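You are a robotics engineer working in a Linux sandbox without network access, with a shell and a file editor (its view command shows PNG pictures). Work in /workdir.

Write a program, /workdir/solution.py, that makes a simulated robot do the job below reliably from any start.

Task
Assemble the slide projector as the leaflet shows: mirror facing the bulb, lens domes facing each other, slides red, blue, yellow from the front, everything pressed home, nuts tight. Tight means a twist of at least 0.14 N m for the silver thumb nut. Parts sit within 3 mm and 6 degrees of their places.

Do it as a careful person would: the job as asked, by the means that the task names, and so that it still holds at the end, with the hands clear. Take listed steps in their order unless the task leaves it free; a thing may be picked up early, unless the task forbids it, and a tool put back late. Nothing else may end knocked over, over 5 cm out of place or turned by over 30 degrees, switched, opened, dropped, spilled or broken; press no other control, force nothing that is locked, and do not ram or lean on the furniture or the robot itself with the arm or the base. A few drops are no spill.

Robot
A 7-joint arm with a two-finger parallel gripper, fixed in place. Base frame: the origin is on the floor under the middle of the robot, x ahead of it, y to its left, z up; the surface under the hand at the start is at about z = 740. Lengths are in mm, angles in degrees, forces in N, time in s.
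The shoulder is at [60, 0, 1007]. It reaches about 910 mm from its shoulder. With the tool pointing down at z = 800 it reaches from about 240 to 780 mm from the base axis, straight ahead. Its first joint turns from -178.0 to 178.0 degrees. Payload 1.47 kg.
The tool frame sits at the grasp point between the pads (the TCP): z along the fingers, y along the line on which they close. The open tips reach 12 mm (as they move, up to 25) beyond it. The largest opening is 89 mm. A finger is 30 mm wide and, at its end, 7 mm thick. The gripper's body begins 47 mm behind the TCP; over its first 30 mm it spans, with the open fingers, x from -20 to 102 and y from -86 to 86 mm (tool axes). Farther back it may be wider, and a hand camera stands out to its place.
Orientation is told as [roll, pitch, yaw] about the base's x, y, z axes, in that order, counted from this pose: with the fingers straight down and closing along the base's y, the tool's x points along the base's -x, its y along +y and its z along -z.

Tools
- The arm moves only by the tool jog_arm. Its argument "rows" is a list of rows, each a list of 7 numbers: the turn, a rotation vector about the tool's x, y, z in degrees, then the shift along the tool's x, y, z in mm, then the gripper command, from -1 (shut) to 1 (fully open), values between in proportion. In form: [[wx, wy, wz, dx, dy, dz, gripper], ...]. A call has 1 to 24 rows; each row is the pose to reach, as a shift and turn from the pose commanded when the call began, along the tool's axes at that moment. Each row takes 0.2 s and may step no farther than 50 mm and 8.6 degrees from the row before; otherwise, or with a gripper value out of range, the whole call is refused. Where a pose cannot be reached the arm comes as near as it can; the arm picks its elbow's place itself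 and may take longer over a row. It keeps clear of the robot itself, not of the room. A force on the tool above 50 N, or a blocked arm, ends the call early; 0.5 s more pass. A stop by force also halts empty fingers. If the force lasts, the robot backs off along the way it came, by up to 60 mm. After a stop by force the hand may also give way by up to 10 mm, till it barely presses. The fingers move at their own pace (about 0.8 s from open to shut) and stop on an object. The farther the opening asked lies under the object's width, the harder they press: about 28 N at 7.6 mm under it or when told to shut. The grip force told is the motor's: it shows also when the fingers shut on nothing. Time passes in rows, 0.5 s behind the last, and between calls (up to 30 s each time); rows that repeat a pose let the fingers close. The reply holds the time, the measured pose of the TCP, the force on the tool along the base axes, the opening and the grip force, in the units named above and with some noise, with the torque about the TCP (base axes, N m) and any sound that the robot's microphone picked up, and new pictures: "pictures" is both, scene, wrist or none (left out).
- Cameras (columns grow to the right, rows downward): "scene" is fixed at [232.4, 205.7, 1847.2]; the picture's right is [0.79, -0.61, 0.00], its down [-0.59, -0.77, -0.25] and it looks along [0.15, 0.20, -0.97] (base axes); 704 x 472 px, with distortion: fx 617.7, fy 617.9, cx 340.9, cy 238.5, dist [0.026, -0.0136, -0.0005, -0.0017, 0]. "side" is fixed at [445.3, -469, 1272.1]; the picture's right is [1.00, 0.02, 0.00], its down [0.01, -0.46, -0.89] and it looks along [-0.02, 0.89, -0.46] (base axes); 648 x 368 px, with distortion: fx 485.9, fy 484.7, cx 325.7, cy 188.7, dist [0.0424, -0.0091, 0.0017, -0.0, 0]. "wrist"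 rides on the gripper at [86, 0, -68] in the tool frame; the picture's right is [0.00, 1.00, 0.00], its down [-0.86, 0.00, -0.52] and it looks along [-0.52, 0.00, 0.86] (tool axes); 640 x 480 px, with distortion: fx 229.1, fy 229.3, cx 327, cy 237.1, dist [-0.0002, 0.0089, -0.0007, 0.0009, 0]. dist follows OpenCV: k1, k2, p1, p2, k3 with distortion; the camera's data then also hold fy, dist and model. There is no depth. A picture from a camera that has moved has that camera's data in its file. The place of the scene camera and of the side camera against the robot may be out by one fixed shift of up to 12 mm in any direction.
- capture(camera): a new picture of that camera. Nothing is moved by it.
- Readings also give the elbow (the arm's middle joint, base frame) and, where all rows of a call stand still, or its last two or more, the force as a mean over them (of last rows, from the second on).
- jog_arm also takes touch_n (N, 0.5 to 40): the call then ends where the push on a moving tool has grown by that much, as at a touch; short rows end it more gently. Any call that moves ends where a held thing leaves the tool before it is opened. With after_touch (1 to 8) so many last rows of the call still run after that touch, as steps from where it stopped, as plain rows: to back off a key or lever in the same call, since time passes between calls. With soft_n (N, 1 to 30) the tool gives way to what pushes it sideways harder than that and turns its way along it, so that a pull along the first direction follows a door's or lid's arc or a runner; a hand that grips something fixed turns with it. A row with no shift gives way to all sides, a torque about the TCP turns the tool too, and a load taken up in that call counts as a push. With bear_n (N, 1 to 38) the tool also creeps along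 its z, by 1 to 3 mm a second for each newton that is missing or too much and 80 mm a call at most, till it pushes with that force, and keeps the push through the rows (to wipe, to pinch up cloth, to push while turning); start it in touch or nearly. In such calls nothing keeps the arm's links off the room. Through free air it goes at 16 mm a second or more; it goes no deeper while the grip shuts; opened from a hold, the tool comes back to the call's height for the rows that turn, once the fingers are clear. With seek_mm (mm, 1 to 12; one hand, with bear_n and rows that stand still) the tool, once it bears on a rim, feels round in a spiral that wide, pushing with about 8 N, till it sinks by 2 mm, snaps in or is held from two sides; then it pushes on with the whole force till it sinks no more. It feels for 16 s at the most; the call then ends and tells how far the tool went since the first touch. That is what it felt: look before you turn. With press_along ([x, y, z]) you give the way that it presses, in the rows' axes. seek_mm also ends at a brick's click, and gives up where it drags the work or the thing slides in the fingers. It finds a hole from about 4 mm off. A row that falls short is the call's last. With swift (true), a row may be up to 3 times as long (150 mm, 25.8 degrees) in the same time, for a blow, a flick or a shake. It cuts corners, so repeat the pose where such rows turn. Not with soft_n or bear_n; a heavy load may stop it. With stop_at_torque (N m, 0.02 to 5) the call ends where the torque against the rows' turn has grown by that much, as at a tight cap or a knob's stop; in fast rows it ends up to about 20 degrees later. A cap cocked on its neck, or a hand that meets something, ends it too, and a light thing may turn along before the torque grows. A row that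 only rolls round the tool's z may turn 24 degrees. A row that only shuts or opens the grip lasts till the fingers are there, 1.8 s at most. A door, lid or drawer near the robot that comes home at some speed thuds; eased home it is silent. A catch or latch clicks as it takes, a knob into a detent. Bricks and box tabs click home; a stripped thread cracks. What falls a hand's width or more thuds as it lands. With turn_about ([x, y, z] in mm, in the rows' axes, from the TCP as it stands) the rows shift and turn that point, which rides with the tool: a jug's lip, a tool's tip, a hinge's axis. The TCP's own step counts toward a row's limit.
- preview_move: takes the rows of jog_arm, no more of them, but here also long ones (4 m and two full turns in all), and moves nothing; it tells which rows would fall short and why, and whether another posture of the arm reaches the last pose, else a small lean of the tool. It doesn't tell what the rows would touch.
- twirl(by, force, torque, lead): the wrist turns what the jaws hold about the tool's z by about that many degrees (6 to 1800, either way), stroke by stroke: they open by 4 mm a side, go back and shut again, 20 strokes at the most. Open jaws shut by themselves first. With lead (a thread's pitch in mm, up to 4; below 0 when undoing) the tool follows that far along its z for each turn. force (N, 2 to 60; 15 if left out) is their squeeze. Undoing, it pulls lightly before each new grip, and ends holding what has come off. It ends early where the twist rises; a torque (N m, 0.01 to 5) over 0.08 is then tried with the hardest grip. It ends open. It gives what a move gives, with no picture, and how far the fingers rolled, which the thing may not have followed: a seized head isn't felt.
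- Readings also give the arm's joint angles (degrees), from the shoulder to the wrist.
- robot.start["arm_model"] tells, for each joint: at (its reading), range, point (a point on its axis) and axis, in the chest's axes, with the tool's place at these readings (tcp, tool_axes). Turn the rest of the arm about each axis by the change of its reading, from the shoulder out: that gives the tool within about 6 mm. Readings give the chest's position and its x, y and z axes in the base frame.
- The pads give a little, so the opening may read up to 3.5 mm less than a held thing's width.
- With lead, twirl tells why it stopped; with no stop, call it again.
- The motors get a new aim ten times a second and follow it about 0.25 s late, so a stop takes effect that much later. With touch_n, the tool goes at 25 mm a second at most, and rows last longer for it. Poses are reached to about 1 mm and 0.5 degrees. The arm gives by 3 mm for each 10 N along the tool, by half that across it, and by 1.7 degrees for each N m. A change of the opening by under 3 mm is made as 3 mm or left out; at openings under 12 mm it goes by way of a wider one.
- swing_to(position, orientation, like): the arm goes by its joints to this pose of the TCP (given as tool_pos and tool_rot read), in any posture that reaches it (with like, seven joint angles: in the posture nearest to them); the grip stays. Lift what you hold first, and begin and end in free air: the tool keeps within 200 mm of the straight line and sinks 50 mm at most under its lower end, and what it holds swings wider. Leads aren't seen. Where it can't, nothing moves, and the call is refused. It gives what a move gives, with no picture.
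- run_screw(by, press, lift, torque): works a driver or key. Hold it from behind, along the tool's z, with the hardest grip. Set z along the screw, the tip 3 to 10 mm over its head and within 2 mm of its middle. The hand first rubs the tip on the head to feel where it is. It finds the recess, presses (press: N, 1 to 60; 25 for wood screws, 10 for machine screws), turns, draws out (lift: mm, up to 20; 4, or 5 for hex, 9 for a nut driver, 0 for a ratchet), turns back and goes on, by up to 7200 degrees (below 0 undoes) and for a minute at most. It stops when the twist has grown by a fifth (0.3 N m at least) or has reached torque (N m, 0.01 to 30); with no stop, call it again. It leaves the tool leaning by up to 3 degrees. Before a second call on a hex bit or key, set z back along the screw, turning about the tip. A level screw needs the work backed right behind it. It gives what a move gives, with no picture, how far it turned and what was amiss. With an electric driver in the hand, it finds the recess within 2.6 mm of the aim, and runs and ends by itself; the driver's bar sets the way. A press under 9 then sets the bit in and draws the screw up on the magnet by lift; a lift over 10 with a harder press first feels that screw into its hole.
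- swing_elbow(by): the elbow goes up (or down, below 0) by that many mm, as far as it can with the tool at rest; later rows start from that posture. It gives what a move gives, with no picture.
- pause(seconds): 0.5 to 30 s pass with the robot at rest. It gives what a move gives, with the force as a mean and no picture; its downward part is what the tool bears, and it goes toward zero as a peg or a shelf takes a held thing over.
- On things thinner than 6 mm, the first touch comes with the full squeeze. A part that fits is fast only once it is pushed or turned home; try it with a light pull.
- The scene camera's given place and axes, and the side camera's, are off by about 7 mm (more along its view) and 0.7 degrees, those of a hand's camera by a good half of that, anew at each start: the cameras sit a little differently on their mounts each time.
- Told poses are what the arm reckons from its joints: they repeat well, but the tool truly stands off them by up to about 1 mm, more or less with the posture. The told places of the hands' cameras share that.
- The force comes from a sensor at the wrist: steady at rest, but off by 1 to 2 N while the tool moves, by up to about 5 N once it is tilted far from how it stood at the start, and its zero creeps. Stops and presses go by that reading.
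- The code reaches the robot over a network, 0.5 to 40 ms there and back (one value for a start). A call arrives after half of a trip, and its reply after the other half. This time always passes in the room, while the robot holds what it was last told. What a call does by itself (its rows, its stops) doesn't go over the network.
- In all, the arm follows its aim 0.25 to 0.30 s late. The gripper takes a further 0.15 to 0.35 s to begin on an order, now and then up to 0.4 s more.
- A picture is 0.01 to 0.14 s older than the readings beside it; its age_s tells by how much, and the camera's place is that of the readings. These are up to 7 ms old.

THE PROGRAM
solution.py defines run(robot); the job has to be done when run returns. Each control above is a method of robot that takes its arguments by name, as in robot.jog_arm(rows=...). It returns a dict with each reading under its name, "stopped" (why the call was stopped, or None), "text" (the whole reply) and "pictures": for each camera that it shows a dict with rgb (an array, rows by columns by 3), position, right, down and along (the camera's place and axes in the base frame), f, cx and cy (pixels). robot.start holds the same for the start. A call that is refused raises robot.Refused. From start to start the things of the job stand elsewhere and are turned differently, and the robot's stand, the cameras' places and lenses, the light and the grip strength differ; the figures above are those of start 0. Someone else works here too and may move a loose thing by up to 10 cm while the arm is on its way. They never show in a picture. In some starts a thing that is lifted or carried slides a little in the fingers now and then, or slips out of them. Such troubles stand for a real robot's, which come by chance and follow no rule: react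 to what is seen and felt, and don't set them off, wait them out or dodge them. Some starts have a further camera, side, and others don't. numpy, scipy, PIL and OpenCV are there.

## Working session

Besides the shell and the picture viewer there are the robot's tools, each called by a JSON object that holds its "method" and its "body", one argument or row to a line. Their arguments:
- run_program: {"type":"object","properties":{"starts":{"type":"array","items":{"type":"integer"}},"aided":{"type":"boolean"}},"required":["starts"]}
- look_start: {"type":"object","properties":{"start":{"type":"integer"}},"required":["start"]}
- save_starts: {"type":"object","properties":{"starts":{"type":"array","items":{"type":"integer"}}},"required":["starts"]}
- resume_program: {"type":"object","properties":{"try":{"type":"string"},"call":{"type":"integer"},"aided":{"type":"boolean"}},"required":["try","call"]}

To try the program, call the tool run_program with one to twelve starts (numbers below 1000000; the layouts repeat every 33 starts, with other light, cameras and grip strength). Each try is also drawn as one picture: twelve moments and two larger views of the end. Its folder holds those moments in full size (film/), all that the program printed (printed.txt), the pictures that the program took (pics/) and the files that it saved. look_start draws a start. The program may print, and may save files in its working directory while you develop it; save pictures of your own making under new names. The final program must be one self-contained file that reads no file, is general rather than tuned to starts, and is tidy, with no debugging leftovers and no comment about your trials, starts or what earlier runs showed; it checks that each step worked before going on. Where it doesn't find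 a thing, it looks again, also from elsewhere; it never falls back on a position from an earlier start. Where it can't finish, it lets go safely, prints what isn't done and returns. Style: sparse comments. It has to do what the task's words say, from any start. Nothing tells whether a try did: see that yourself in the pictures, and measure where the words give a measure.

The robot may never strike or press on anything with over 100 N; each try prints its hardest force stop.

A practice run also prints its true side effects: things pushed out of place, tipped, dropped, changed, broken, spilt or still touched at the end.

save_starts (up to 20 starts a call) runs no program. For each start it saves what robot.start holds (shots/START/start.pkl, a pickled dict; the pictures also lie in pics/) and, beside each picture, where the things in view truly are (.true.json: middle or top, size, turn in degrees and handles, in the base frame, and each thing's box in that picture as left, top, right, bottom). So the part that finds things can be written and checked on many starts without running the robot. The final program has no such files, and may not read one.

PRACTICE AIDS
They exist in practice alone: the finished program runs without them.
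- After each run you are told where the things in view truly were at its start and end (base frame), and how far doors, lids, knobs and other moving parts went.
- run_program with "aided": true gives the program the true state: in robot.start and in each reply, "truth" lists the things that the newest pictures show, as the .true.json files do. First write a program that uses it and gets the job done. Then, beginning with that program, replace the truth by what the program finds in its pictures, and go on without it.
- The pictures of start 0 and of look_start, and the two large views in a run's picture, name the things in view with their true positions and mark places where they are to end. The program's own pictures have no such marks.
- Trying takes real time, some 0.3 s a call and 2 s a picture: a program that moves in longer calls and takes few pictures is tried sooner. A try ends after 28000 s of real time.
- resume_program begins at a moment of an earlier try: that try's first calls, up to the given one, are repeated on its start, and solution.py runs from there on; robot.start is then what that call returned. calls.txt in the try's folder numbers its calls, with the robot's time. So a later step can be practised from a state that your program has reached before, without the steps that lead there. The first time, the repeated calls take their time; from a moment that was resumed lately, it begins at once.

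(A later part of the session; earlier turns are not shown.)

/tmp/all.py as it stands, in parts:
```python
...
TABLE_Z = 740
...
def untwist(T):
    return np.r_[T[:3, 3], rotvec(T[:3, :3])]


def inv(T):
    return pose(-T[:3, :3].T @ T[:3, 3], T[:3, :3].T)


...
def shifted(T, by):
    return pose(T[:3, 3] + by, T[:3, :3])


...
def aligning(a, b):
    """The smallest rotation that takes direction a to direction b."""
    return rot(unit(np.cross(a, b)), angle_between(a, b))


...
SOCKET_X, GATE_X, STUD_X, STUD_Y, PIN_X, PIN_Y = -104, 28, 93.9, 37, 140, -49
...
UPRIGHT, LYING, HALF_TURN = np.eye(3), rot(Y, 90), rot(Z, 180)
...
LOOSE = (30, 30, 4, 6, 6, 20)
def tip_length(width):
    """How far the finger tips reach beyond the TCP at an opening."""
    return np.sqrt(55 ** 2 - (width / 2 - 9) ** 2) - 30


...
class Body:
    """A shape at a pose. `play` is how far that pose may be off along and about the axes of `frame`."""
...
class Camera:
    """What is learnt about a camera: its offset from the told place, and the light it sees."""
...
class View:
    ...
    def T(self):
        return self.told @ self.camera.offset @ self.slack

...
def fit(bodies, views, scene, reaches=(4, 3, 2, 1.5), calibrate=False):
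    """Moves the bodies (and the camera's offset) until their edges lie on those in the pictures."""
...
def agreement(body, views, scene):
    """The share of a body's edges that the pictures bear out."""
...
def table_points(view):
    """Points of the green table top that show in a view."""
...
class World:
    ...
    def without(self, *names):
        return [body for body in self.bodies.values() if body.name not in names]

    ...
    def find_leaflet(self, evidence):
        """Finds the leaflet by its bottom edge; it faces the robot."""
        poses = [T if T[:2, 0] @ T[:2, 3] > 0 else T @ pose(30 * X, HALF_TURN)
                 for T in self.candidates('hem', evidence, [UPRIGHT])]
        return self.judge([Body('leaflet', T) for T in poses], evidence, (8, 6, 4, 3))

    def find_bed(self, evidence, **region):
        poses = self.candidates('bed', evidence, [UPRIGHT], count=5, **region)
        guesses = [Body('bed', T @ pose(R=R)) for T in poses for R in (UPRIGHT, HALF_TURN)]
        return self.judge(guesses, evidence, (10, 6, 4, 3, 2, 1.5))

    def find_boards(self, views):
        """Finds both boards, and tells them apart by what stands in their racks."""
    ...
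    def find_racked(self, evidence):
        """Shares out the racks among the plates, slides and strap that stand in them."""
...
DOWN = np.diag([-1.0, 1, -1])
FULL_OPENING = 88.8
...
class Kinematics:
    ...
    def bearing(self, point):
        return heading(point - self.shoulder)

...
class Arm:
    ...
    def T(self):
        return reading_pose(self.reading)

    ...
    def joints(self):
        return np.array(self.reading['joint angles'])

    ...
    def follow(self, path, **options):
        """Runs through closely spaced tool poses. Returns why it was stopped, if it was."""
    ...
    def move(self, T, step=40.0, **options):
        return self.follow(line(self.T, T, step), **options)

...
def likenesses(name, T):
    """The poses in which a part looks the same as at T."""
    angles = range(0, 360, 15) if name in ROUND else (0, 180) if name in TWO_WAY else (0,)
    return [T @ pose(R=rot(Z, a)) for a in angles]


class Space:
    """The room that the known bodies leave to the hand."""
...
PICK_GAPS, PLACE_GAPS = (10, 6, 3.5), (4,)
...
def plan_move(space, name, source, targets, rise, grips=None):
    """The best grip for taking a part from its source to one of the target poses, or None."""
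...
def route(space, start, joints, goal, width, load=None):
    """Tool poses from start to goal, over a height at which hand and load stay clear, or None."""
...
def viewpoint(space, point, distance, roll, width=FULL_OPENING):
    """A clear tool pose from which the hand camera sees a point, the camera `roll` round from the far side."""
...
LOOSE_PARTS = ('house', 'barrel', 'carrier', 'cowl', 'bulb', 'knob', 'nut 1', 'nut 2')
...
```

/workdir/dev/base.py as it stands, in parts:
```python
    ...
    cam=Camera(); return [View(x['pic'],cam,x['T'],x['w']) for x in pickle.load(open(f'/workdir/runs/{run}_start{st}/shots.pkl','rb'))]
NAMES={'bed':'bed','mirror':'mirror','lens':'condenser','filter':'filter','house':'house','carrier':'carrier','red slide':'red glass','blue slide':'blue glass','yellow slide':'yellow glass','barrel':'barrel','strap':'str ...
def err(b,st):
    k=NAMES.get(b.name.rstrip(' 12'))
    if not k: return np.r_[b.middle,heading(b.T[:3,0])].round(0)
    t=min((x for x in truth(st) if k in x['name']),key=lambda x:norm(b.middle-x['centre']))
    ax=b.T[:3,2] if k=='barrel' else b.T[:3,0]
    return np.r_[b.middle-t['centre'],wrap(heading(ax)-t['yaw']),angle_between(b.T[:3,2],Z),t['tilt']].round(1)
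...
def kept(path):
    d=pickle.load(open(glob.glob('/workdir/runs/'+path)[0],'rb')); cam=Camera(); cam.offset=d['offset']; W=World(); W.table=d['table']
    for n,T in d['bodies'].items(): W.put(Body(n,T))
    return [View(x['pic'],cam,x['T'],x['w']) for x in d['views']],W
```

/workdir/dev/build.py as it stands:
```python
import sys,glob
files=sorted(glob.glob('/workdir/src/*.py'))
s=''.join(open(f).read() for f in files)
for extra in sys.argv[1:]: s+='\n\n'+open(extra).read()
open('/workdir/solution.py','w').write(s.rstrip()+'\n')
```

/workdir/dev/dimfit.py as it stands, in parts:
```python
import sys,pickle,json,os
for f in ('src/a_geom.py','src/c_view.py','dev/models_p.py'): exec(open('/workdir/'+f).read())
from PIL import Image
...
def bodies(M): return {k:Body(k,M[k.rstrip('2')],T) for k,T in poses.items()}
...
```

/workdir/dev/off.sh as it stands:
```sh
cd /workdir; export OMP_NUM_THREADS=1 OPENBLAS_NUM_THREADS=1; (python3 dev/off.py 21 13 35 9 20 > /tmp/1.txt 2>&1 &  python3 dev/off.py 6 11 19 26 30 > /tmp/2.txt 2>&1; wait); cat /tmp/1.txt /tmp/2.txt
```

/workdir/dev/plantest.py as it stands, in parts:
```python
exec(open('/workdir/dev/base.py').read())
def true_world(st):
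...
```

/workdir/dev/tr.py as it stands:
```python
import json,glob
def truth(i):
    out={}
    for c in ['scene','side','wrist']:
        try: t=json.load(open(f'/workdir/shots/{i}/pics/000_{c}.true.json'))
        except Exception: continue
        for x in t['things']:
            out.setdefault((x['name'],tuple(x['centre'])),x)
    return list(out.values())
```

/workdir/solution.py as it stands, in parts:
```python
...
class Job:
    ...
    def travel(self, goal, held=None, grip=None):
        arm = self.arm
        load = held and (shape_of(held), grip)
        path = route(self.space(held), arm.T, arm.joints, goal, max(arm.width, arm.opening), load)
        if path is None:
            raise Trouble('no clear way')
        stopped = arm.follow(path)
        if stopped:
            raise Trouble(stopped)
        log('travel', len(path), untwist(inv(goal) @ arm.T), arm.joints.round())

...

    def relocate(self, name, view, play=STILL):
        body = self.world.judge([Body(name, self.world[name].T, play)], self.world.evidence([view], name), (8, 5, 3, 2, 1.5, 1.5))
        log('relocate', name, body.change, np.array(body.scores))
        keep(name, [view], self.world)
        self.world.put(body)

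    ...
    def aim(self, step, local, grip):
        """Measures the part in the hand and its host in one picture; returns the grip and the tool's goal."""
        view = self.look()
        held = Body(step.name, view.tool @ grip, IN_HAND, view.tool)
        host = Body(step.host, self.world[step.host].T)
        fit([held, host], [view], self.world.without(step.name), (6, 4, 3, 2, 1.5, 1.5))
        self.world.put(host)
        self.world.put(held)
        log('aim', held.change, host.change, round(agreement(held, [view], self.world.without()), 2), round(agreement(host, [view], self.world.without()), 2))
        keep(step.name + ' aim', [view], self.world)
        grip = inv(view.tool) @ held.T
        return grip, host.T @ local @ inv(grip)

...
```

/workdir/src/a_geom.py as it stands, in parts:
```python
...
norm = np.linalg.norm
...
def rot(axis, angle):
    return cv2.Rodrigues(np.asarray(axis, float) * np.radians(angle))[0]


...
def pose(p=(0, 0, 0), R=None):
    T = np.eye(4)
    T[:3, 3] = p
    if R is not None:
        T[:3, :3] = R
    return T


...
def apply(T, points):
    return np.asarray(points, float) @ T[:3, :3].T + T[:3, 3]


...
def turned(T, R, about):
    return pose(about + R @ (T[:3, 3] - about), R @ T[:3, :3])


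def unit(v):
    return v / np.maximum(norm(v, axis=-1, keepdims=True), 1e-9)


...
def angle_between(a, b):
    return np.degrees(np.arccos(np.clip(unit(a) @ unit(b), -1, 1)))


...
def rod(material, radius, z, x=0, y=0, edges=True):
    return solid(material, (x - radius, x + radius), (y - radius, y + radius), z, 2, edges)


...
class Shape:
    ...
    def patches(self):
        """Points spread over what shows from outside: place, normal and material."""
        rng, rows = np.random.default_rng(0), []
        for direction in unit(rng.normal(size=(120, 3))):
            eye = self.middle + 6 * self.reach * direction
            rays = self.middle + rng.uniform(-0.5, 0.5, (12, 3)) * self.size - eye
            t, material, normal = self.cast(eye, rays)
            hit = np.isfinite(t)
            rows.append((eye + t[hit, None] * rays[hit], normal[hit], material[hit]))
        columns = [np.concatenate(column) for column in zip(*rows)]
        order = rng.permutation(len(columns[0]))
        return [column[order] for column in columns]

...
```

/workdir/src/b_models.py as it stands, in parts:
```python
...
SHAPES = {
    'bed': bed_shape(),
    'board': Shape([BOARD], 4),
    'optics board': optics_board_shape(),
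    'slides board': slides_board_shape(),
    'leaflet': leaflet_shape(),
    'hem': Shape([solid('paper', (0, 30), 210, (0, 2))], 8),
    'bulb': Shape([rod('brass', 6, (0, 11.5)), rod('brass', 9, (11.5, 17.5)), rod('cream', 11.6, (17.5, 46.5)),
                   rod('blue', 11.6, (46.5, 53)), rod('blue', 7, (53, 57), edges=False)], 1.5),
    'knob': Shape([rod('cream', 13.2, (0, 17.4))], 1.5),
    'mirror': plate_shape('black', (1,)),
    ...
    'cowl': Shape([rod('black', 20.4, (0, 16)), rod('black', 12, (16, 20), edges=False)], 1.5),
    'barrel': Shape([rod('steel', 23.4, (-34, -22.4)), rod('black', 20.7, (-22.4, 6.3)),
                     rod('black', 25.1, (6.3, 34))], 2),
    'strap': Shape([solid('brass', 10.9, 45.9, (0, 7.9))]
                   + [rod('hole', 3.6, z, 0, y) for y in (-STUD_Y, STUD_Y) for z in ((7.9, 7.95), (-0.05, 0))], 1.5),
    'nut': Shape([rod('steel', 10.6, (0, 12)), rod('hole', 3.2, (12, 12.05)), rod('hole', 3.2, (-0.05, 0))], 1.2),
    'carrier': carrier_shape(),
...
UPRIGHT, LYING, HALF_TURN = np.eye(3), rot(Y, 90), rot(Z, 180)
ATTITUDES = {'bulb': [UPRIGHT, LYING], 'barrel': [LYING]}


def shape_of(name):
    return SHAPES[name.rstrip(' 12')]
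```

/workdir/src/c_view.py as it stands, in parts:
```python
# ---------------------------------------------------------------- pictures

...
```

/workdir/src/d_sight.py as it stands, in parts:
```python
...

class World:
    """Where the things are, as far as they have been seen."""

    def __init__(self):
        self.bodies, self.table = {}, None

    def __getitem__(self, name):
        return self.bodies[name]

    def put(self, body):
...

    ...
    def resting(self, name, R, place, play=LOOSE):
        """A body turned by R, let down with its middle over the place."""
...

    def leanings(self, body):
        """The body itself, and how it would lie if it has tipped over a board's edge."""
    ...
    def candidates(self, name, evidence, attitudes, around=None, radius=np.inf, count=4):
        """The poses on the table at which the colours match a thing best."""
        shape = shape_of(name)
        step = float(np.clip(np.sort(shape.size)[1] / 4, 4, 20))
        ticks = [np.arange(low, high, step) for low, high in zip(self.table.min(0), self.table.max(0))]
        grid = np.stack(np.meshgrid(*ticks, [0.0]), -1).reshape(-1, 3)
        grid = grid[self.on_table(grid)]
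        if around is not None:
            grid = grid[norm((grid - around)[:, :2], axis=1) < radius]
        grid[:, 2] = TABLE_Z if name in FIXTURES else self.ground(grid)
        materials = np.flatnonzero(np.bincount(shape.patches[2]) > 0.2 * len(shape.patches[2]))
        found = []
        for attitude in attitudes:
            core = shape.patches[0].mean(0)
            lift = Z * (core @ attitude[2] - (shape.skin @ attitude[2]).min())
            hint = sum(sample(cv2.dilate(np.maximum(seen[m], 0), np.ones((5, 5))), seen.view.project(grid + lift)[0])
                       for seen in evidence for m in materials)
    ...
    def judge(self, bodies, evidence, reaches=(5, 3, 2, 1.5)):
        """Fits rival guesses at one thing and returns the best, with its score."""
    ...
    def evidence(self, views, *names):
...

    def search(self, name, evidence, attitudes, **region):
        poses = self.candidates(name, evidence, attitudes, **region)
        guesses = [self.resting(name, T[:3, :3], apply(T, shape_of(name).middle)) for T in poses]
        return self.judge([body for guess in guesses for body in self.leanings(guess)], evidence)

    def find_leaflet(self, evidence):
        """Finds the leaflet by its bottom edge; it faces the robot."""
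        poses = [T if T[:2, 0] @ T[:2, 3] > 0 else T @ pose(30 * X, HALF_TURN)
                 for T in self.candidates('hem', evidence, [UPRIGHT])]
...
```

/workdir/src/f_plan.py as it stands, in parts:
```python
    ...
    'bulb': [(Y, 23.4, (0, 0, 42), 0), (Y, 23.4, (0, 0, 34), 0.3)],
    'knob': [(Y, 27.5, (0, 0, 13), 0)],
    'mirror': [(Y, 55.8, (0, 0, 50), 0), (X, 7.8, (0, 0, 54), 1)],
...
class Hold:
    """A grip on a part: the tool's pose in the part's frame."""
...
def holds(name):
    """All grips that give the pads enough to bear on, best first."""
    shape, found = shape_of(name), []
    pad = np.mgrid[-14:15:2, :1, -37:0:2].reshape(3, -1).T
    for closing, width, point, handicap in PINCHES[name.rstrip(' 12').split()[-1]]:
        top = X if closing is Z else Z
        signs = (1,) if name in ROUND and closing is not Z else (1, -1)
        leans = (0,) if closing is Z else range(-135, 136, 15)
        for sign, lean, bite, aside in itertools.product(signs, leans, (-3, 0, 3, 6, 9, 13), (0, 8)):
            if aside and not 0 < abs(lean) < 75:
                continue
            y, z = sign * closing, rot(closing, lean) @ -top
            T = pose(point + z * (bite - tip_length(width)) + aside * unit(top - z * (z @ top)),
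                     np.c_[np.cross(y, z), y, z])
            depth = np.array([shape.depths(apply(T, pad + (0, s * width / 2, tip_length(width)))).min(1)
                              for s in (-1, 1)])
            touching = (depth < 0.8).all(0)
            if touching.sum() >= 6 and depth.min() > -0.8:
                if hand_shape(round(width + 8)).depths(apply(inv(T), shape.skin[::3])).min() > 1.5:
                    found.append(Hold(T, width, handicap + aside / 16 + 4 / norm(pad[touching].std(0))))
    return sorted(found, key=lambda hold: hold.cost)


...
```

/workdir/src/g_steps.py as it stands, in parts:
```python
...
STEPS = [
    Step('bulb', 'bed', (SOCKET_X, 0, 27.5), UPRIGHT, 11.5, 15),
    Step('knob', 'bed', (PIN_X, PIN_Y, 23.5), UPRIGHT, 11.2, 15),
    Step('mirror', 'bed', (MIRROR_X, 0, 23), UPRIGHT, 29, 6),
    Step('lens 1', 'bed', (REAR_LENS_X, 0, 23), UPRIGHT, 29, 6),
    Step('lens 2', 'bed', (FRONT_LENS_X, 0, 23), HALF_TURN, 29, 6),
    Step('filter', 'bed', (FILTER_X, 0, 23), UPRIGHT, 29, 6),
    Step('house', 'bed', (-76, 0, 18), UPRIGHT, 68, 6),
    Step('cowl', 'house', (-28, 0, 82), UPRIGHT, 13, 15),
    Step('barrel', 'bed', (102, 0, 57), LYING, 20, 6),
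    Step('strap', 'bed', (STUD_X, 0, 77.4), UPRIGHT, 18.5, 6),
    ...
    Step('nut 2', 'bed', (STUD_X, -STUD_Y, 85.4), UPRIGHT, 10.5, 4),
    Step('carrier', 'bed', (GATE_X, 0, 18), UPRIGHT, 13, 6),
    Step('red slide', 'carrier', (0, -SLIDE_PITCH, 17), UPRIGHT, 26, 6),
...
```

View /workdir/start0/pics/000_side.png

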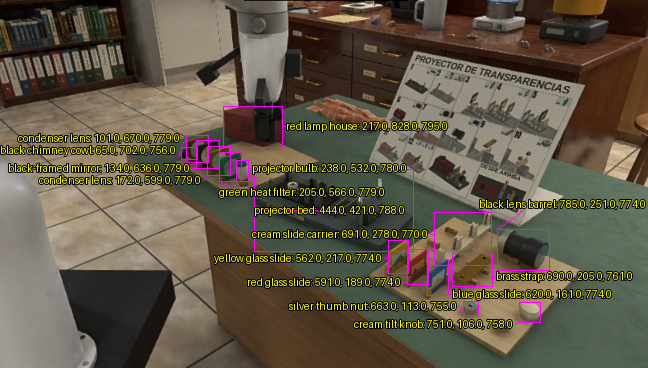

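```bash
cd /workdir; python3 - <<'E'
import re
def sub(f,a,b,n=1):
    s=open(f).read(); assert s.count(a)>=1,(f,a); open(f,'w').write(s.replace(a,b,n))
sub('src/a_geom.py','''        """Points spread over what shows from outside: place, normal and material."""''','''        """Points spread over what shows from outside, rare materials early: place, normal and material."""''')
sub('src/a_geom.py','rng.uniform(-0.5, 0.5, (12, 3))','rng.uniform(-0.5, 0.5, (50, 3))')
sub('src/a_geom.py','''        order = rng.permutation(len(columns[0]))
''','''        order = np.argsort(rng.exponential(np.bincount(columns[2])[columns[2]] ** 0.5))
''')
sub('src/b_models.py','''    'bulb': Shape([rod('brass', 6, (0, 11.5)), rod('brass', 9, (11.5, 17.5)), rod('cream', 11.6, (17.5, 46.5)),
                   rod('blue', 11.6, (46.5, 53)), rod('blue', 7, (53, 57), edges=False)], 1.5),
    'knob': Shape([rod('cream', 13.2, (0, 17.4))], 1.5),''','''    'bulb': Shape([rod('brass', 6, (0, 11.5)), rod('brass', 9, (11.5, 17.9)), rod('cream', 11.65, (17.9, 49)),
                   rod('blue', 11.7, (49, 52)), rod('blue', 8, (52, 57), edges=False)], 1.5),
    'knob': Shape([rod('cream', 13.1, (0, 18.1))], 1.5),''')
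sub('src/b_models.py','''Shape([rod('steel', 23.4, (-34, -22.4)), rod('black', 20.7, (-22.4, 6.3)),
                     rod('black', 25.1, (6.3, 34))], 2),''','''Shape([rod('steel', 23.3, (-34.1, -22.5)), rod('black', 20.4, (-22.5, 6.6)),
                     rod('black', 24.9, (6.6, 34.1))], 2),''')
sub('src/b_models.py',"Shape([rod('steel', 10.6, (0, 12)), rod('hole', 3.2, (12, 12.05)), rod('hole', 3.2, (-0.05, 0))], 1.2)","Shape([rod('steel', 10.45, (0, 12.4)), rod('hole', 3, (-0.05, 12.45))], 1.2)")
sub('src/b_models.py',"rod('hole', 3, (-0.05, 12.45))]","rod('hole', 3, (12.4, 12.45)), rod('hole', 3, (-0.05, 0))]")
sub('src/b_models.py','''ATTITUDES = {''','''HOMES = {
    'bulb': ('optics board', [pose((102, -85, 11))]),
    'carrier': ('slides board', [pose((-95, 45, 9))]),
    'nut': ('slides board', [pose((45, -95, 9)), pose((98, -95, 9))]),
}
ATTITUDES = {''')
sub('src/d_sight.py','''        guesses = [self.resting(name, T[:3, :3], apply(T, shape_of(name).middle)) for T in poses]
        return self.judge([body for guess in guesses for body in self.leanings(guess)], evidence)
''','''        guesses = [self.resting(name, T[:3, :3], apply(T, shape_of(name).middle)) for T in poses]
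        guesses = [body for guess in guesses for body in self.leanings(guess)]
        board, homes = HOMES.get(kind_of(name), (None, []))
        best = self.judge(guesses + [Body(name, self[board].T @ T, LOOSE) for T in homes], evidence)
        return self.judge(rivals(name, best.T, LOOSE), evidence)
''')
sub('src/d_sight.py','''class World:''','''def rivals(name, T, play):
    """A body at T and, if its ends differ, the same body turned end for end."""
    body = Body(name, T, play)
    if name == 'house' or name in ('barrel', 'bulb') and abs(T[2, 2]) < 0.7:
        up = T[:3, 2] if name == 'house' else unit(Z - T[:3, 2] * T[2, 2])
        return [body, Body(name, turned(T, rot(up, 180), body.middle), play)]
    return [body]


class World:''')
sub('src/b_models.py','''def shape_of(name):
    return SHAPES[name.rstrip(' 12')]''','''def kind_of(name):
    return name.rstrip(' 12')


def shape_of(name):
    return SHAPES[kind_of(name)]''')
sub('src/d_sight.py',"""            grid = grid[norm((grid - around)[:, :2], axis=1) < radius]""","""            grid = grid[norm((grid - around)[:, :2], axis=1) < radius]""")
sub('src/f_plan.py',"PINCHES[name.rstrip(' 12').split()[-1]]","PINCHES[kind_of(name).split()[-1]]")
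sub('src/f_plan.py',"""                    found.append(Hold(T, width, handicap + aside / 16 + 4 / norm(pad[touching].std(0))))""","""                    x, _, z = pad[touching].mean(0)
                    margin = min(15 - abs(x), -z, 9)
                    found.append(Hold(T, width, handicap + aside / 16 + 4 / norm(pad[touching].std(0)) + 4 / margin))""")
sub('src/f_plan.py',"'knob': [(Y, 27.5,","'knob': [(Y, 27.5,")
E
cat > /tmp/s.py <<'E'
exec(open('/workdir/dev/base.py').read())
V,W=kept('010_start16/k001*')
for n in LOOSE_PARTS: del W.bodies[n]
for n in LOOSE_PARTS:
    t=time.time(); b=W.search(n,W.evidence(V,n),ATTITUDES.get(n,[UPRIGHT]),around=np.array([60,0,0]),radius=900); W.put(b)
    print(n,np.array(b.scores),err(b,16),round(time.time()-t))
for n in ('strap','knob','bulb','nut 1','cowl','house','carrier','red slide','mirror','barrel'):
    print(n,[(round(h.cost,2),h.width,h.T[:3,3].round(1),round(angle_between(h.T[:3,2],-Z))) for h in holds(n)[:3]])
E
python3 /tmp/s.py; bash dev/off.sh
```

```text
house [2.06 0.61] [-0.5  0.5 -0.6  0.2  6.1  6. ] 5
barrel [0.55 0.44] [-0.   0.4  0.1 -0.1 89.5 75. ] 5
carrier [1.05 0.48] [-0.1  0.2  0.   0.5  0.   0. ] 6
cowl [1.9  0.75] [-0.7  0.2 -0.1 -3.5  1.1  0. ] 3
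bulb [1.15 0.54] [ 0.4  0.  -0.5 52.7  1.4  0. ] 4
knob [0.72 0.64] [  -0.1    0.8   -1.3 -142.7    2.6    0. ] 3
nut 1 [0.3  0.79] [-0.6  0.4 -1.  56.4  4.2  0. ] 3
nut 2 [-0.39  0.6 ] [ 37.6 -36.6   0.1  -4.7   0.3   0. ] 3
strap [(np.float64(0.75), 22, array([ 0. , 10.4,  1. ]), 120), (np.float64(0.75), 22, array([  0. , -10.4,   1. ]), 120), (np.float64(0.75), 22, array([  0. , -10.4,   1. ]), 120)]
knob [(np.float64(1.14), 27.5, array([-13.3,   0. ,  -0.3]), 135), (np.float64(1.14), 27.5, array([13.3,  0. , -0.3]), 135), (np.float64(1.16), 27.5, array([-13.7,   0. ,   5.1]), 120)]
bulb [(np.float64(0.85), 23.4, array([-8.4,  0. , 33.6]), 135), (np.float64(0.85), 23.4, array([ 8.4,  0. , 33.6]), 135), (np.float64(0.86), 23.4, array([-11.3,   0. ,  30.7]), 135)]
nut 1 [(np.float64(1.37), 21.6, array([-16.,   0.,  10.]), 90), (np.float64(1.37), 21.6, array([-12.,   0.,  10.]), 90), (np.float64(1.37), 21.6, array([ 0.,  0., 22.]), 0)]
cowl [(np.float64(1.12), 41, array([-12.8,   0. ,   4.6]), 120), (np.float64(1.12), 41, array([-9.3,  0. ,  6.6]), 120), (np.float64(1.12), 41, array([-9.3,  0. , 17.4]), 60)]
house [(np.float64(0.75), 76.5, array([-0.5,  0. , 64.5]), 45), (np.float64(0.75), 76.5, array([-0.5,  0. , 64.5]), 45), (np.float64(0.76), 76.5, array([ 2.4,  0. , 67.4]), 45)]
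carrier [(np.float64(0.96), 73.6, array([-1.2,  0. , 38.3]), 15), (np.float64(0.96), 73.6, array([ 1.2,  0. , 38.3]), 15), (np.float64(0.96), 73.6, array([ 1.2,  0. , 38.3]), 15)]
red slide [(np.float64(0.75), 3, array([ 0. , 13.1, 30.9]), 135), (np.float64(0.75), 3, array([  0. , -13.1,  30.9]), 135), (np.float64(0.75), 3, array([ 0. , 13.1, 30.9]), 135)]
mirror [(np.float64(0.85), 55.8, array([-6.1,  0. , 43.9]), 135), (np.float64(0.85), 55.8, array([ 6.1,  0. , 43.9]), 135), (np.float64(0.85), 55.8, array([ 6.1,  0. , 43.9]), 135)]
barrel [(np.float64(0.75), 68, array([6., 0., 0.]), 90), (np.float64(0.75), 68, array([6., 0., 0.]), 90), (np.float64(0.77), 68, array([10.,  0.,  0.]), 90)]
21 t=22+17 [-5.34 -2.17  3.86  0.4   0.33 -0.02]
   nut 1 a=0.77 0.1 [ 36.7 -37.4  -0.9  52.    3.1   0. ]
13 t=21+18 [ 0.84 -0.05 -0.75 -0.28 -0.   -0.21]
   red slide a=0.42 0.0 [-0.7 -0.1 -0.3  0.5  0.1  0. ]
   bulb a=0.17 1.5 [340.6 440.5 -14.6  43.7  99.7  90. ]
   knob a=0.38 1.1 [-660.3  314.6   -4.   106.4    2.2    0. ]
   nut 1 a=0.73 0.4 [ 35.3 -37.5  -0.2  46.8   0.5   0. ]
35 t=20+19 [ 1.51  4.82  1.27  0.04  0.1  -0.09]
   leaflet a=0.29 1.4 [782. 625. 878.  41.]
   nut 1 a=0.70 -0.2 [ 39.  -37.4  -0.5 -64.9   4.3   0. ]
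9 t=24+21 [ 1.31  3.72 -5.3  -0.34 -0.07 -0.13]
   bulb a=0.66 0.6 [-1.8 -1.7 -5.3 -6.9  1.6  0. ]
20 t=25+21 [ 4.1  -1.1  -4.67  0.41 -0.05 -0.24]
   leaflet a=0.06 1.5 [665. 608. 879.  45.]
   knob a=0.63 1.7 [ -2.5   1.7   2.  -31.4  37.1  35. ]
   nut 1 a=0.67 0.4 [ 26.8 -48.6  -0.5 -49.8   1.2   0. ]
6 t=22+16 [ 0.62  1.54 -5.9  -0.58  0.38 -0.33]
   leaflet a=0.19 0.4 [630. 482. 878.  39.]
   bed a=0.11 -0.1 [ -3.2 647.8  -0.1  68.4   0.    0. ]
   lens 1 a=0.34 0.0 [ 0.1  4.  -0.1  0.3  0.1  0. ]
11 t=20+15 [ 0.72  0.18  2.73 -0.09  0.36  0.02]
   leaflet a=0.21 1.5 [616. 740. 878.  48.]
   nut 1 a=0.74 -0.3 [ 37.7 -39.   -1.2  41.8   0.5   0. ]
19 t=22+18 [ 1.47 -2.69 -1.83 -0.56  0.27 -0.04]
   leaflet a=0.27 0.5 [683. 525. 879.  47.]
   optics board a=0.35 0.0 [193. 570. 752. -32.]
   bed a=0.17 0.2 [-2.8  8.9 -0.1 -3.8  0.   0. ]
   mirror a=0.42 0.0 [-1.5  3.  -0.   1.8  0.2  0. ]
   lens 1 a=0.46 0.0 [-2.6  2.6 -0.   0.8  0.2  0. ]
   lens 2 a=0.32 0.0 [-1.5  2.7 -0.1  0.6  0.3  0. ]
   filter a=0.32 0.0 [-1.1  2.5 -0.1  0.8  0.4  0. ]
   yellow slide a=0.47 0.0 [1.7 4.  0.  0.3 0.3 0. ]
   strap a=0.56 0.0 [ 1.2  4.4 -0.1  0.3  0.1  0. ]
   house a=0.44 2.1 [-2.8  4.1 -2.1 -0.1  0.3  0. ]
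   barrel a=0.50 1.0 [  3.8   4.4  -3.9   0.5  89.  150. ]
   carrier a=0.56 0.9 [   1.     3.8   -0.6 -179.7    0.3    0. ]
   cowl a=0.48 1.7 [ -1.7   3.4  -1.9 170.7   0.8   0. ]
   bulb a=0.15 1.6 [281.8 457.3  -2.9 -41.6  90.7  90. ]
   knob a=0.38 0.5 [-553.3  333.7   -3.4 -108.4    6.4    0. ]
   nut 1 a=0.66 -0.2 [ 1.7  3.8 -0.3 -0.1  0.3  0. ]
26 t=25+20 [ 2.27 -3.73 -1.92  0.06  0.03  0.26]
   leaflet a=0.17 1.8 [612. 577. 879.  37.]
   nut 1 a=0.83 0.1 [ 37.1 -36.9  -0.9  50.1   0.8   0. ]
30 t=26+23 [-0.95  3.44  5.83  0.06 -0.29  0.21]
   leaflet a=0.06 1.3 [591. 529. 878.  49.]
   bed a=0.43 0.8 [-0.6 -0.5 -0.1 -0.1  0.1  0. ]
   mirror a=0.48 0.0 [-2.  -1.5 -0.1  0.2  0.1  0. ]
   lens 2 a=0.27 0.0 [-1.  -0.5 -0.1  0.2  0.1  0. ]
   house a=0.64 1.8 [-2.6 -0.3 -2.1  0.5  5.1  5. ]
   cowl a=0.71 1.5 [ -4.   -0.8  -3.9 -55.9   0.8   0. ]
   bulb a=0.21 0.9 [246.2 442.1  -0.3  44.   92.6  90. ]
```

```bash
cd /workdir; cat > dev/ed.py <<'E'
def sub(f,a,b,n=1):
    f='/workdir/src/'+f if '/' not in f else f
    s=open(f).read(); assert s.count(a)>=1,(f,a); open(f,'w').write(s.replace(a,b,n))
E
python3 - <<'E'
exec(open('/workdir/dev/ed.py').read())
sub('a_geom.py','''        order = np.argsort(rng.exponential(np.bincount(columns[2])[columns[2]] ** 0.5))
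''','''        share = np.bincount(columns[2])[columns[2]] / len(columns[2])
        order = np.argsort(rng.exponential(np.where(share > 0.08, share, 1) ** 0.5))
''')
sub('a_geom.py',"rare materials early","the lesser colours early")
sub('d_sight.py',"""        if around is not None:
""","""        if name != 'hem':
            grid = grid[norm(grid[:, :2], axis=1) < 930]
        if around is not None:
""")
E
sed -i 's/^    mont(.*//' dev/off.py; bash dev/off.sh; python3 - <<'E'
exec(open('/workdir/dev/tr.py').read())
import numpy as np
r={}
for s in range(33):
    for x in truth(s):
        r.setdefault(x['name'],[]).append(np.hypot(*x['centre'][:2]))
for k,v in r.items(): print(k,len(v),int(min(v)),int(max(v)))
E
```

```text
21 t=26+22 [-5.35 -2.15  3.86  0.4   0.32 -0.02]
   nut 1 a=0.76 0.3 [ 36.7 -37.4  -0.9  52.1   3.    0. ]
13 t=24+20 [ 0.84 -0.05 -0.75 -0.28 -0.   -0.21]
   red slide a=0.42 0.0 [-0.7 -0.1 -0.3  0.5  0.1  0. ]
   knob a=0.63 0.3 [ 0.1  1.  -2.8 99.9  5.   0. ]
   nut 1 a=0.73 0.5 [ 35.3 -37.6  -0.3  45.4   0.7   0. ]
35 t=27+20 [ 1.51  4.83  1.27  0.04  0.1  -0.09]
   leaflet a=0.29 1.4 [782. 625. 878.  41.]
   nut 1 a=0.70 -0.2 [ 39.  -37.4  -0.5 -65.2   4.3   0. ]
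9 t=26+20 [ 1.3   3.72 -5.3  -0.34 -0.07 -0.13]
   bulb a=0.66 0.6 [-1.8 -1.7 -5.3 -6.5  1.6  0. ]
20 t=24+20 [ 4.1  -1.1  -4.66  0.41 -0.05 -0.24]
   leaflet a=0.06 1.5 [665. 608. 879.  45.]
   knob a=0.63 1.7 [ -2.5   1.7   2.  -31.4  37.2  35. ]
   nut 1 a=0.66 0.5 [ 26.8 -48.7  -0.6 -51.2   1.1   0. ]
6 t=27+22 [ 0.74  2.01 -5.98 -0.54  0.36 -0.33]
   leaflet a=0.18 0.4 [630. 482. 878.  39.]
   red slide a=0.44 0.0 [0.3 0.8 0.1 0.6 0.6 0. ]
11 t=25+19 [ 0.72  0.18  2.73 -0.09  0.36  0.02]
   leaflet a=0.22 1.5 [616. 740. 878.  48.]
   nut 1 a=0.74 -0.3 [ 37.7 -39.   -1.1  41.6   0.3   0. ]
19 t=27+21 [ 3.68  1.36 -2.12 -0.3   0.32  0.05]
   leaflet a=0.03 0.5 [683. 525. 879.  47.]
   barrel a=0.52 1.0 [  2.5   0.7  -2.8   0.3  89.1 150. ]
   knob a=0.59 0.1 [   1.5    0.6   -2.2 -103.8    3.     0. ]
26 t=25+20 [ 2.27 -3.73 -1.92  0.06  0.04  0.26]
   leaflet a=0.17 1.8 [612. 577. 879.  37.]
   nut 1 a=0.83 0.3 [ 37.1 -36.9  -0.9  50.5   0.9   0. ]
30 t=24+21 [-0.96  3.43  5.83  0.06 -0.29  0.21]
   leaflet a=0.06 1.3 [591. 529. 878.  49.]
   bed a=0.43 0.8 [-0.6 -0.5 -0.1 -0.1  0.1  0. ]
   mirror a=0.49 0.0 [-2.1 -1.5 -0.1  0.2  0.   0. ]
   lens 2 a=0.27 0.0 [-1.1 -0.4 -0.1  0.2  0.1  0. ]
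   house a=0.64 1.9 [-2.6 -0.3 -2.1  0.5  5.1  5. ]
   cowl a=0.72 1.5 [ -4.2  -0.8  -4.  -55.5   0.8   0. ]
   bulb a=0.54 1.5 [-2.3 -1.3  0.2 94.  82.9 90. ]
projector bed 33 460 726
black-framed mirror 33 465 709
condenser lens 66 433 732
green heat filter 33 408 669
red lamp house 33 645 865
cream slide carrier 33 569 844
red glass slide 33 447 670
blue glass slide 33 463 691
yellow glass slide 33 429 652
black lens barrel 33 667 918
brass strap 33 544 769
projector bulb 33 412 655
black chimney cowl 33 502 837
cream tilt knob 33 455 875
silver thumb nut 33 481 739
```

```bash
cd /workdir; tail -40 runs/011_start16/solution.py; head -30 runs/010_start16/calls.txt | cut -c1-150; cat runs/011_start16/printed.txt | head -40 | cut -c1-200
```

```text
def run(robot):
    job = Job(robot)
    job.survey()
    for step in STEPS:
        try:
            job.install(step)
        except Trouble as trouble:
            print(step.name, trouble)


import pickle, time
np.set_printoptions(precision=2, suppress=True, linewidth=200, legacy='1.25')
KEPT = []
def log(*a):
    print(*a)
def keep(tag, views, world):
    d = dict(tag=tag, table=world.table, offset=views[0].camera.offset, bodies={b.name: b.T for b in world.without()},
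             views=[dict(pic=v.picture, T=v.tool, w=v.width) for v in views])
    KEPT.append(0)
    pickle.dump(d, open(f'k{len(KEPT):03d}_{tag.replace(" ", "_")}.pkl', 'wb'))


def run(robot):
    arm=Arm(robot); C=[arm.T]
    def go(T,n=1,still=0,**o):
        path=[between(C[0],T,k/n) for k in range(1,n+1)]+[T]*still
        rows=[[*rotvec((inv(C[0])@P)[:3,:3]),*(inv(C[0])@P)[:3,3],1.0] for P in path]
        t=arm.reading['t']; st=arm.call('jog_arm',rows=[[float(x) for x in r] for r in rows],**o); C[0]=T
        print(n,still,list(o),np.r_[arm.T[:3,3]-T[:3,3],rotvec(arm.T[:3,:3]@T[:3,:3].T)],round(arm.reading['t']-t,1),arm.joints.round(1)[:4])
    T=arm.T
    go(T);go(T,1,4)
    A=shifted(T,np.array([60,-80,-20.])); go(A,3); go(A); go(A,1,4)
    B=shifted(A,-40*Z); go(B,1); go(B); go(A,1,2); go(B,13); go(B)
    go(A,1,2); go(B,13,touch_n=5); go(B)
    for d in (0.3,0.6,0.9,1.2,0.6,0): go(shifted(B,d*X))
    D=turned(shifted(A,np.array([-100,100,0])),rot(Z,60),A[:3,3]); go(D,12); go(D); go(D,1,4)
    go(shifted(D,-40*Z),4); go(shifted(D,-40*Z)); go(D,4)
    print(arm.reading['text'][-300:])
    print(os.getcwd(),os.path.exists('/workdir/runs/010_start16/k001_survey.pkl'))
import os
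1 1.2 s jog_arm
2 5.8 s jog_arm
3 7.8 s jog_arm
4 8.5 s jog_arm
5 10.9 s jog_arm
6 11.7 s jog_arm
7 14.0 s jog_arm
8 14.8 s jog_arm
9 32.4 s jog_arm
10 33.2 s jog_arm
11 36.1 s jog_arm
12 36.9 s jog_arm
13 39.7 s jog_arm
14 40.4 s jog_arm
15 44.6 s jog_arm
16 46.6 s jog_arm
17 47.3 s jog_arm
18 49.9 s jog_arm
19 50.7 s jog_arm
20 53.6 s jog_arm
21 54.4 s jog_arm
22 89.7 s jog_arm
23 91.9 s jog_arm
24 92.6 s jog_arm
25 93.7 s jog_arm
26 95.5 s jog_arm
27 96.8 s jog_arm
28 98.2 s jog_arm
29 102.2 s jog_arm
30 103.0 s jog_arm
1 0 [] [ 0.   0.  -0.1  0.   0.   0. ] 0.8 [72.4 26.  19.5 90. ]
1 4 [] [0. 0. 0. 0. 0. 0.] 1.5 [72.4 26.  19.5 90. ]
3 0 [] [ 0.    0.3  -0.3   0.1  -0.02  0.  ] 1.2 [ 63.1  12.6  19.2 111.9]
1 0 [] [ 0.2  0.7 -0.2  0.   0.   0. ] 0.7 [ 63.1  12.8  19.1 111.7]
1 4 [] [ 0.2  0.7 -0.2  0.   0.   0. ] 1.6 [ 63.1  12.8  19.1 111.7]
1 0 [] [0.2 0.9 1.2 0.  0.  0. ] 0.7 [ 63.2  15.9  19.  114.4]
1 0 [] [0.  0.2 0.2 0.  0.  0. ] 0.8 [ 63.2  15.9  19.  114.5]
1 2 [] [0.5 0.4 0.4 0.  0.  0. ] 1.1 [ 62.4  12.7  19.9 111.7]
13 0 [] [ 0.1   0.6   0.2  -0.1   0.02 -0.  ] 3.2 [ 65.6  15.9  16.4 114.4]
1 0 [] [-0.1  0.2  0.4  0.   0.   0. ] 0.8 [ 65.6  15.7  16.5 114.5]
1 2 [] [0.3 0.3 0.4 0.  0.  0. ] 1.1 [ 64.8  12.5  17.3 111.7]
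13 0 ['touch_n'] [ 0.2   0.3  -0.4  -0.1   0.02 -0.  ] 3.1 [ 64.9  15.8  17.2 114.6]
1 0 [] [0.  0.1 0.2 0.  0.  0. ] 0.8 [ 64.9  15.8  17.2 114.6]
1 0 [] [-0.3  0.1  0.1  0.   0.   0. ] 0.8 [ 64.9  15.8  17.2 114.6]
1 0 [] [0.8 0.5 0.2 0.  0.  0. ] 0.7 [ 64.8  15.8  17.2 114.5]
1 0 [] [0.4 0.5 0.2 0.  0.  0. ] 0.8 [ 64.8  15.9  17.2 114.5]
1 0 [] [0.1 0.5 0.2 0.  0.  0. ] 0.7 [ 64.8  15.8  17.2 114.5]
1 0 [] [0.7 0.5 0.2 0.  0.  0. ] 0.8 [ 64.8  15.8  17.2 114.5]
1 0 [] [ 0.1  0.1 -0.1  0.   0.   0. ] 0.7 [ 64.9  15.8  17.2 114.6]
12 0 [] [ 0.4  -0.7   0.6   0.06  0.08  0.2 ] 3.0 [ 66.2   5.2  31.  121.5]
1 0 [] [ 0.7  -0.6   0.5   0.06  0.08  0.1 ] 0.7 [ 66.2   5.2  31.  121.5]
1 4 [] [ 0.8  -0.6   0.5   0.06  0.08  0.1 ] 1.6 [ 66.2   5.2  31.  121.5]
4 0 [] [-0.6  -0.3   0.7  -0.01  0.14  0.1 ] 1.4 [ 66.6   9.3  30.8 124.2]
1 0 [] [-0.4  -0.4   0.9   0.06  0.08  0.1 ] 0.7 [ 66.6   9.3  30.9 124.2]
4 0 [] [-0.1   0.1   0.8   0.13  0.15  0.1 ] 1.4 [ 65.6   5.3  31.7 121.4]
e: [0.04, -0.02, 0.0]
grip_width: 88.7
finger_force: 0.1
joint angles: [65.6, 5.3, 31.7, 121.4, -3.4, 53.6, -131.6]
elbow: [64.1, 77.0, 1294.9]
joints allow a turn about the tool's z of: [310.0, -40.0]
chest position: [0.1, 0.0, 1007.0]
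chest axes: [[1.0, 0.0, 0.0], [0.0, 1.0, 0.0], [0.0, 0.0, 1.0]]
/workdir/runs/011_start16 True
```

```bash
cd /workdir; cat > src/h_job.py <<'E'
# ---------------------------------------------------------------- the job

class Trouble(Exception):
    pass


LOOSE_PARTS = ('house', 'barrel', 'carrier', 'cowl', 'bulb', 'knob', 'nut 1', 'nut 2')
IN_HAND = (1.5, 0.25, 1.0, 0.5, 3, 0.5)
STILL = (8, 8, 0.3, 0.8, 0.8, 6)
STEADY = (2, 2, 0.2, 0.1, 0.1, 0.03)


class Job:
    def __init__(self, robot):
        self.arm, self.world, self.camera = Arm(robot), World(), Camera()
        self.kin = self.arm.kin

    def space(self, *without):
        return Space(self.world, self.kin, *without)

    def look(self):
        arm = self.arm
        arm.follow([arm.T], pictures='wrist')
        return View(arm.reading['pictures']['wrist'], self.camera, arm.T, arm.width)

    def travel(self, goal, held=None, grip=None):
        arm = self.arm
        load = held and (shape_of(held), grip)
        path = route(self.space(held), arm.T, arm.joints, goal, max(arm.width, arm.opening), load)
        if path is None:
            raise Trouble('no clear way')
        stopped = arm.follow(path)
        if stopped:
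            raise Trouble(stopped)
        log('travel', len(path), untwist(inv(goal) @ arm.T), arm.joints.round())

    def look_at(self, point, distance, rolls):
        views = []
        for roll in rolls:
            T = viewpoint(self.space(), point, distance, roll)
            if T is not None:
                self.travel(T)
                views.append(self.look())
        return views

    def survey(self):
        world, kin = self.world, self.kin
        scene = View(self.arm.robot.start['pictures']['scene'], Camera())
        points = table_points(scene)
        middle = kin.bearing(np.median(points[norm(points[:, :2], axis=1) < 900], 0))
        self.arm.move(pose(np.r_[self.arm.T[:2, 3], 1000], self.arm.T[:3, :3]))
        views = []
        for turn in (-32, 0, 32):
            outward = rot(Z, middle + turn)
            self.travel(pose(kin.shoulder + outward @ (510, 0, 0), outward @ rot(Y, -35) @ HALF_TURN @ DOWN))
            views.append(self.look())
        world.table = cv2.convexHull(np.float32(np.concatenate([table_points(v) for v in views])[:, :2]))[:, 0]
        world.put(world.find_leaflet(world.evidence(views)))
        world.find_boards(views)
        world.put(world.find_bed(world.evidence(views)))
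        world.put(world.search('house', world.evidence(views), [UPRIGHT]))
        places = sorted(world.boards + [world['bed']], key=lambda body: -kin.bearing(body.middle))
        for roll, bodies in ((-80, places), (80, places[::-1])):
            for body in bodies:
                views += self.look_at(body.middle * (1, 1, 0) + Z * (TABLE_Z + 20), 170, [roll])
        fit(world.without('leaflet'), views, world.without(), (8, 6, 4, 3), calibrate=True)
        world.find_racked(world.evidence(views[3:]))
        fit(world.without('leaflet'), views, world.without(), calibrate=True)
        for name in LOOSE_PARTS:
            world.put(world.search(name, world.evidence(views, name), ATTITUDES.get(name, [UPRIGHT])))
        fit(world.without('leaflet'), views, world.without(), (2, 1.5), calibrate=True)
        log('camera', untwist(self.camera.offset), {b.name: round(agreement(b, views, world.without()), 2) for b in world.without()})
        keep('survey', views, world)

    def relocate(self, name, view, play=STILL):
        body = self.world.judge([Body(name, self.world[name].T, play)], self.world.evidence([view], name), (8, 5, 3, 2, 1.5, 1.5))
        log('relocate', name, body.change, np.array(body.scores))
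        keep(name, [view], self.world)
        self.world.put(body)

    def plan(self, step):
        targets = likenesses(step.name, self.world[step.host].T @ step.seat)
        plan = plan_move(self.space(step.name), step.name, self.world[step.name].T, targets, step.run + 12)
        if plan is None:
            raise Trouble('no grip')
        return plan

    def pick(self, name, plan):
        arm, world = self.arm, self.world
        on_part = inv(world[name].T) @ plan.source @ plan.hold.T
        arm.opening = plan.opening
        self.travel(shifted(world[name].T @ on_part, 50 * Z))
        self.relocate(name, self.look())
        grasp = world[name].T @ on_part
        arm.move(shifted(grasp, 30 * Z))
        stopped = arm.move(grasp, touch_n=8)
        log('down', stopped, untwist(inv(grasp) @ arm.T), arm.force)
        arm.grip(0)
        log('grip', plan.hold.width, arm.width, arm.reading['finger_force'], arm.force, untwist(inv(grasp) @ arm.T))
        if stopped or not -4 < arm.width - plan.hold.width < 2:
            arm.grip(plan.opening)
            arm.move(shifted(arm.T, 50 * Z))
            raise Trouble('missed')
        stopped = arm.move(shifted(arm.T, 50 * Z), step=15)
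        log('lift', stopped, arm.width, arm.force)
        return inv(plan.hold.T)

    def aim(self, step, local, grip):
        """Measures the part in the hand and its host in one picture; returns the grip and the tool's goal."""
        view = self.look()
        held = Body(step.name, view.tool @ grip, IN_HAND, view.tool)
        host = Body(step.host, self.world[step.host].T, STEADY, pose(apply(self.world[step.host].T, local[:3, 3])))
        fit([held, host], [view], self.world.without(step.name), (6, 4, 3, 2, 1.5, 1.5))
        self.world.put(host)
        self.world.put(held)
        log('aim', held.change, host.change, round(agreement(held, [view], self.world.without()), 2), round(agreement(host, [view], self.world.without()), 2))
        keep(step.name + ' aim', [view], self.world)
        grip = inv(view.tool) @ held.T
        return grip, host.T @ local @ inv(grip)

    def install(self, step):
        arm, world = self.arm, self.world
        plan = self.plan(step)
        log('==', step.name, round(plan.cost, 1), plan.hold.width, plan.opening, [round(angle_between((T @ plan.hold.T)[:3, 2], -Z)) for T in (plan.source, plan.target)])
        local = inv(world[step.host].T) @ plan.target
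        grip = self.pick(step.name, plan)
        self.travel(shifted(plan.target, (step.run + 12) * Z) @ inv(grip), step.name, grip)
        grip, goal = self.aim(step, local, grip)
        for rise in (8, 5, 2.5):
            arm.move(shifted(goal, (step.run + rise) * Z))
        log('above', arm.T[:3, 3] - goal[:3, 3])
        stopped = arm.move(shifted(goal, -4 * Z), step=3, touch_n=4)
        log('touch', bool(stopped), arm.T[:3, 3] - goal[:3, 3], arm.force)
        down = (arm.T[:3, :3].T @ -Z).tolist()
        if arm.T[2, 3] - goal[2, 3] > 3:
            stopped = arm.follow([arm.T] * 5, bear_n=step.push, press_along=down, seek_mm=3)
            log('seek', stopped, arm.T[:3, 3] - goal[:3, 3], arm.force, arm.reading['text'].split('1.0]]')[-1])
        if step.name.startswith('nut'):
            for _ in range(3):
                arm.call('twirl', by=1800, torque=0.2, lead=1.0)
                log(arm.reading['t'], arm.reading['text'].split('1.0]]')[-1], arm.T[:3, 3] - goal[:3, 3], arm.reading['stopped'])
                if arm.reading['stopped']:
                    break
        else:
            for force in (10, 20):
                stopped = arm.follow([arm.T] * 5, bear_n=force, press_along=down)
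                log('bear', force, stopped, arm.T[:3, 3] - goal[:3, 3], arm.force)
            arm.follow([arm.T] * 5, bear_n=1, press_along=down)
        arm.grip(min(plan.hold.width + 2 * PLACE_GAPS[0], FULL_OPENING))
        arm.move(shifted(arm.T, 50 * Z))
        world.put(Body(step.name, world[step.host].T @ local))
        self.relocate(step.name, self.look(), (3, 3, 3, 2, 2, 2))
        if not step.name.startswith(('nut', 'strap', 'blue', 'yellow', 'lens')):
            top = {'carrier': (0, 0, 17), 'house': (10, 0, 76.6), 'barrel': (0, 0, 0)}.get(step.name, (0, 0, shape_of(step.name).size[2]))
            top = apply(world[step.name].T, top) + (20.4 * Z if step.name == 'barrel' else 0)
            T = pose(top + tip_length(0) * Z, aligning(arm.T[:3, 2], -Z) @ arm.T[:3, :3])
            arm.grip(0)
            arm.move(shifted(T, 10 * Z))
            arm.move(shifted(T, -6 * Z), step=2, touch_n=3)
            log('top', arm.T[:3, 3] - T[:3, 3])
            for force in (5, 15, 25, 38, 5):
                arm.follow([arm.T] * 6, bear_n=force)
                log('press', force, arm.T[:3, 3] - T[:3, 3], arm.force)
            arm.move(shifted(arm.T, 50 * Z))


def run(robot):
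    job = Job(robot)
    job.survey()
    for step in STEPS:
        try:
            job.install(step)
        except Trouble as trouble:
            print(step.name, trouble)
E
python3 - <<'E'
exec(open('/workdir/dev/ed.py').read())
for x in ('MIRROR_X','REAR_LENS_X','FRONT_LENS_X','FILTER_X'):
    s=open('/workdir/src/g_steps.py').read()
    s=s.replace(f'({x}, 0, 23)',f'({x}, 0, 25.3)'); open('/workdir/src/g_steps.py','w').write(s.replace(', 29, 6)',', 26.7, 6)'))
sub('g_steps.py',"(-76, 0, 18), UPRIGHT, 68","(-76, 0, 19.7), UPRIGHT, 66")
sub('g_steps.py',"(102, 0, 57)","(102, 0, 55.5)")
sub('g_steps.py',"(GATE_X, 0, 18), UPRIGHT, 13","(GATE_X, 0, 19.8), UPRIGHT, 11.2")
E
cat > dev/dbg.py <<'E'
import pickle, time, os, json
np.set_printoptions(precision=2, suppress=True, linewidth=200, legacy='1.25')
KEPT, CALLS = [], [0]
LOG = open('log.txt', 'w')
def log(*a):
    print(f'[{CALLS[0]}]', *a, file=LOG, flush=True)
def keep(tag, views, world):
    d = dict(tag=tag, table=world.table, offset=views[0].camera.offset, bodies={b.name: b.T for b in world.without()},
             views=[dict(pic=v.picture, T=v.tool, w=v.width) for v in views])
    KEPT.append(0)
    pickle.dump(d, open(f'k{len(KEPT):03d}_{tag.replace(" ", "_")}.pkl', 'wb'))
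_call = Arm.call
def call(self, name, **a):
    r = _call(self, name, **a)
    CALLS[0] += 1
    extra = [l for l in self.reading['text'].split('\n') if not l.startswith(('t:', 'tool_', 'contact_f', 'mean force', 'wrist_t', 'grip_w', 'finger_f', 'joint', 'elbow', 'chest', 'stopped in row')) and l.strip()]
    if extra or r and 'as was asked' not in r:
        log('   >>', r, extra)
    return r
Arm.call = call
E
python3 dev/build.py dev/dbg.py
```

```text
(no output)
```

{"method": "run_program", "body": {
  "starts": [16]
}}

```text
start 16: the program ran to its end; ended at 1088 s after 402 calls; force stops 0; side effects: none; picture: runs/012_start16/film.png
truly, at the start (base frame, mm): projector bed middle [311.0, 354.0, 788.0], turned -44.0 degrees; black-framed mirror middle [-40.0, 581.0, 779.0], turned -53.0 degrees; condenser lens middle [-68.0, 619.0, 779.0], turned -53.0 degrees; condenser lens middle [-8.0, 539.0, 779.0], turned -53.0 degrees; green heat filter middle [21.0, 502.0, 779.0], turned -53.0 degrees; red lamp house middle [126.0, 746.0, 795.0], turned -76.0 degrees; cream slide carrier middle [541.0, 244.0, 770.0], turned 124.0 degrees; red glass slide middle [431.0, 120.0, 774.0], turned -45.0 degrees; blue glass slide middle [460.0, 92.0, 774.0], turned -45.0 degrees; yellow glass slide middle [403.0, 148.0, 774.0], turned -45.0 degrees; black lens barrel middle [669.0, 264.0, 765.0], turned -153.0 degrees; brass strap middle [530.0, 134.0, 761.0], turned -45.0 degrees; projector bulb middle [49.0, 464.0, 780.0], turned -53.0 degrees; black chimney cowl middle [19.0, 628.0, 759.0], turned 26.0 degrees; cream tilt knob middle [607.0, 59.0, 758.0], turned 141.0 degrees; silver thumb nut middle [502.0, 42.0, 755.0], turned -45.0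 degrees
truly, at the end (base frame, mm): projector bed middle [311.0, 353.0, 788.0], turned -44.0 degrees; black-framed mirror middle [212.0, 451.0, 796.0], turned -44.0 degrees; condenser lens middle [264.0, 399.0, 796.0], turned -45.0 degrees; condenser lens middle [300.0, 364.0, 796.0], turned 136.0 degrees; green heat filter middle [282.0, 382.0, 796.0], turned -44.0 degrees; red lamp house middle [258.0, 406.0, 808.0], turned -44.0 degrees; cream slide carrier middle [332.0, 334.0, 781.0], turned -44.0 degrees; red glass slide middle [373.0, 375.0, 802.0], turned -44.0 degrees; blue glass slide middle [335.0, 337.0, 819.0], turned -44.0 degrees; yellow glass slide middle [291.0, 291.0, 818.0], turned -43.0 degrees; black lens barrel middle [384.0, 282.0, 795.0], turned -44.0 degrees; brass strap middle [378.0, 289.0, 821.0], turned -44.0 degrees; projector bulb middle [237.0, 426.0, 798.0], turned -86.0 degrees; black chimney cowl middle [238.0, 426.0, 856.0], turned 50.0 degrees; cream tilt knob middle [377.0, 220.0, 773.0], turned -140.0 degrees; silver thumb nut middle [404.0, 314.0, 831.0], turned -20.0 degrees
```

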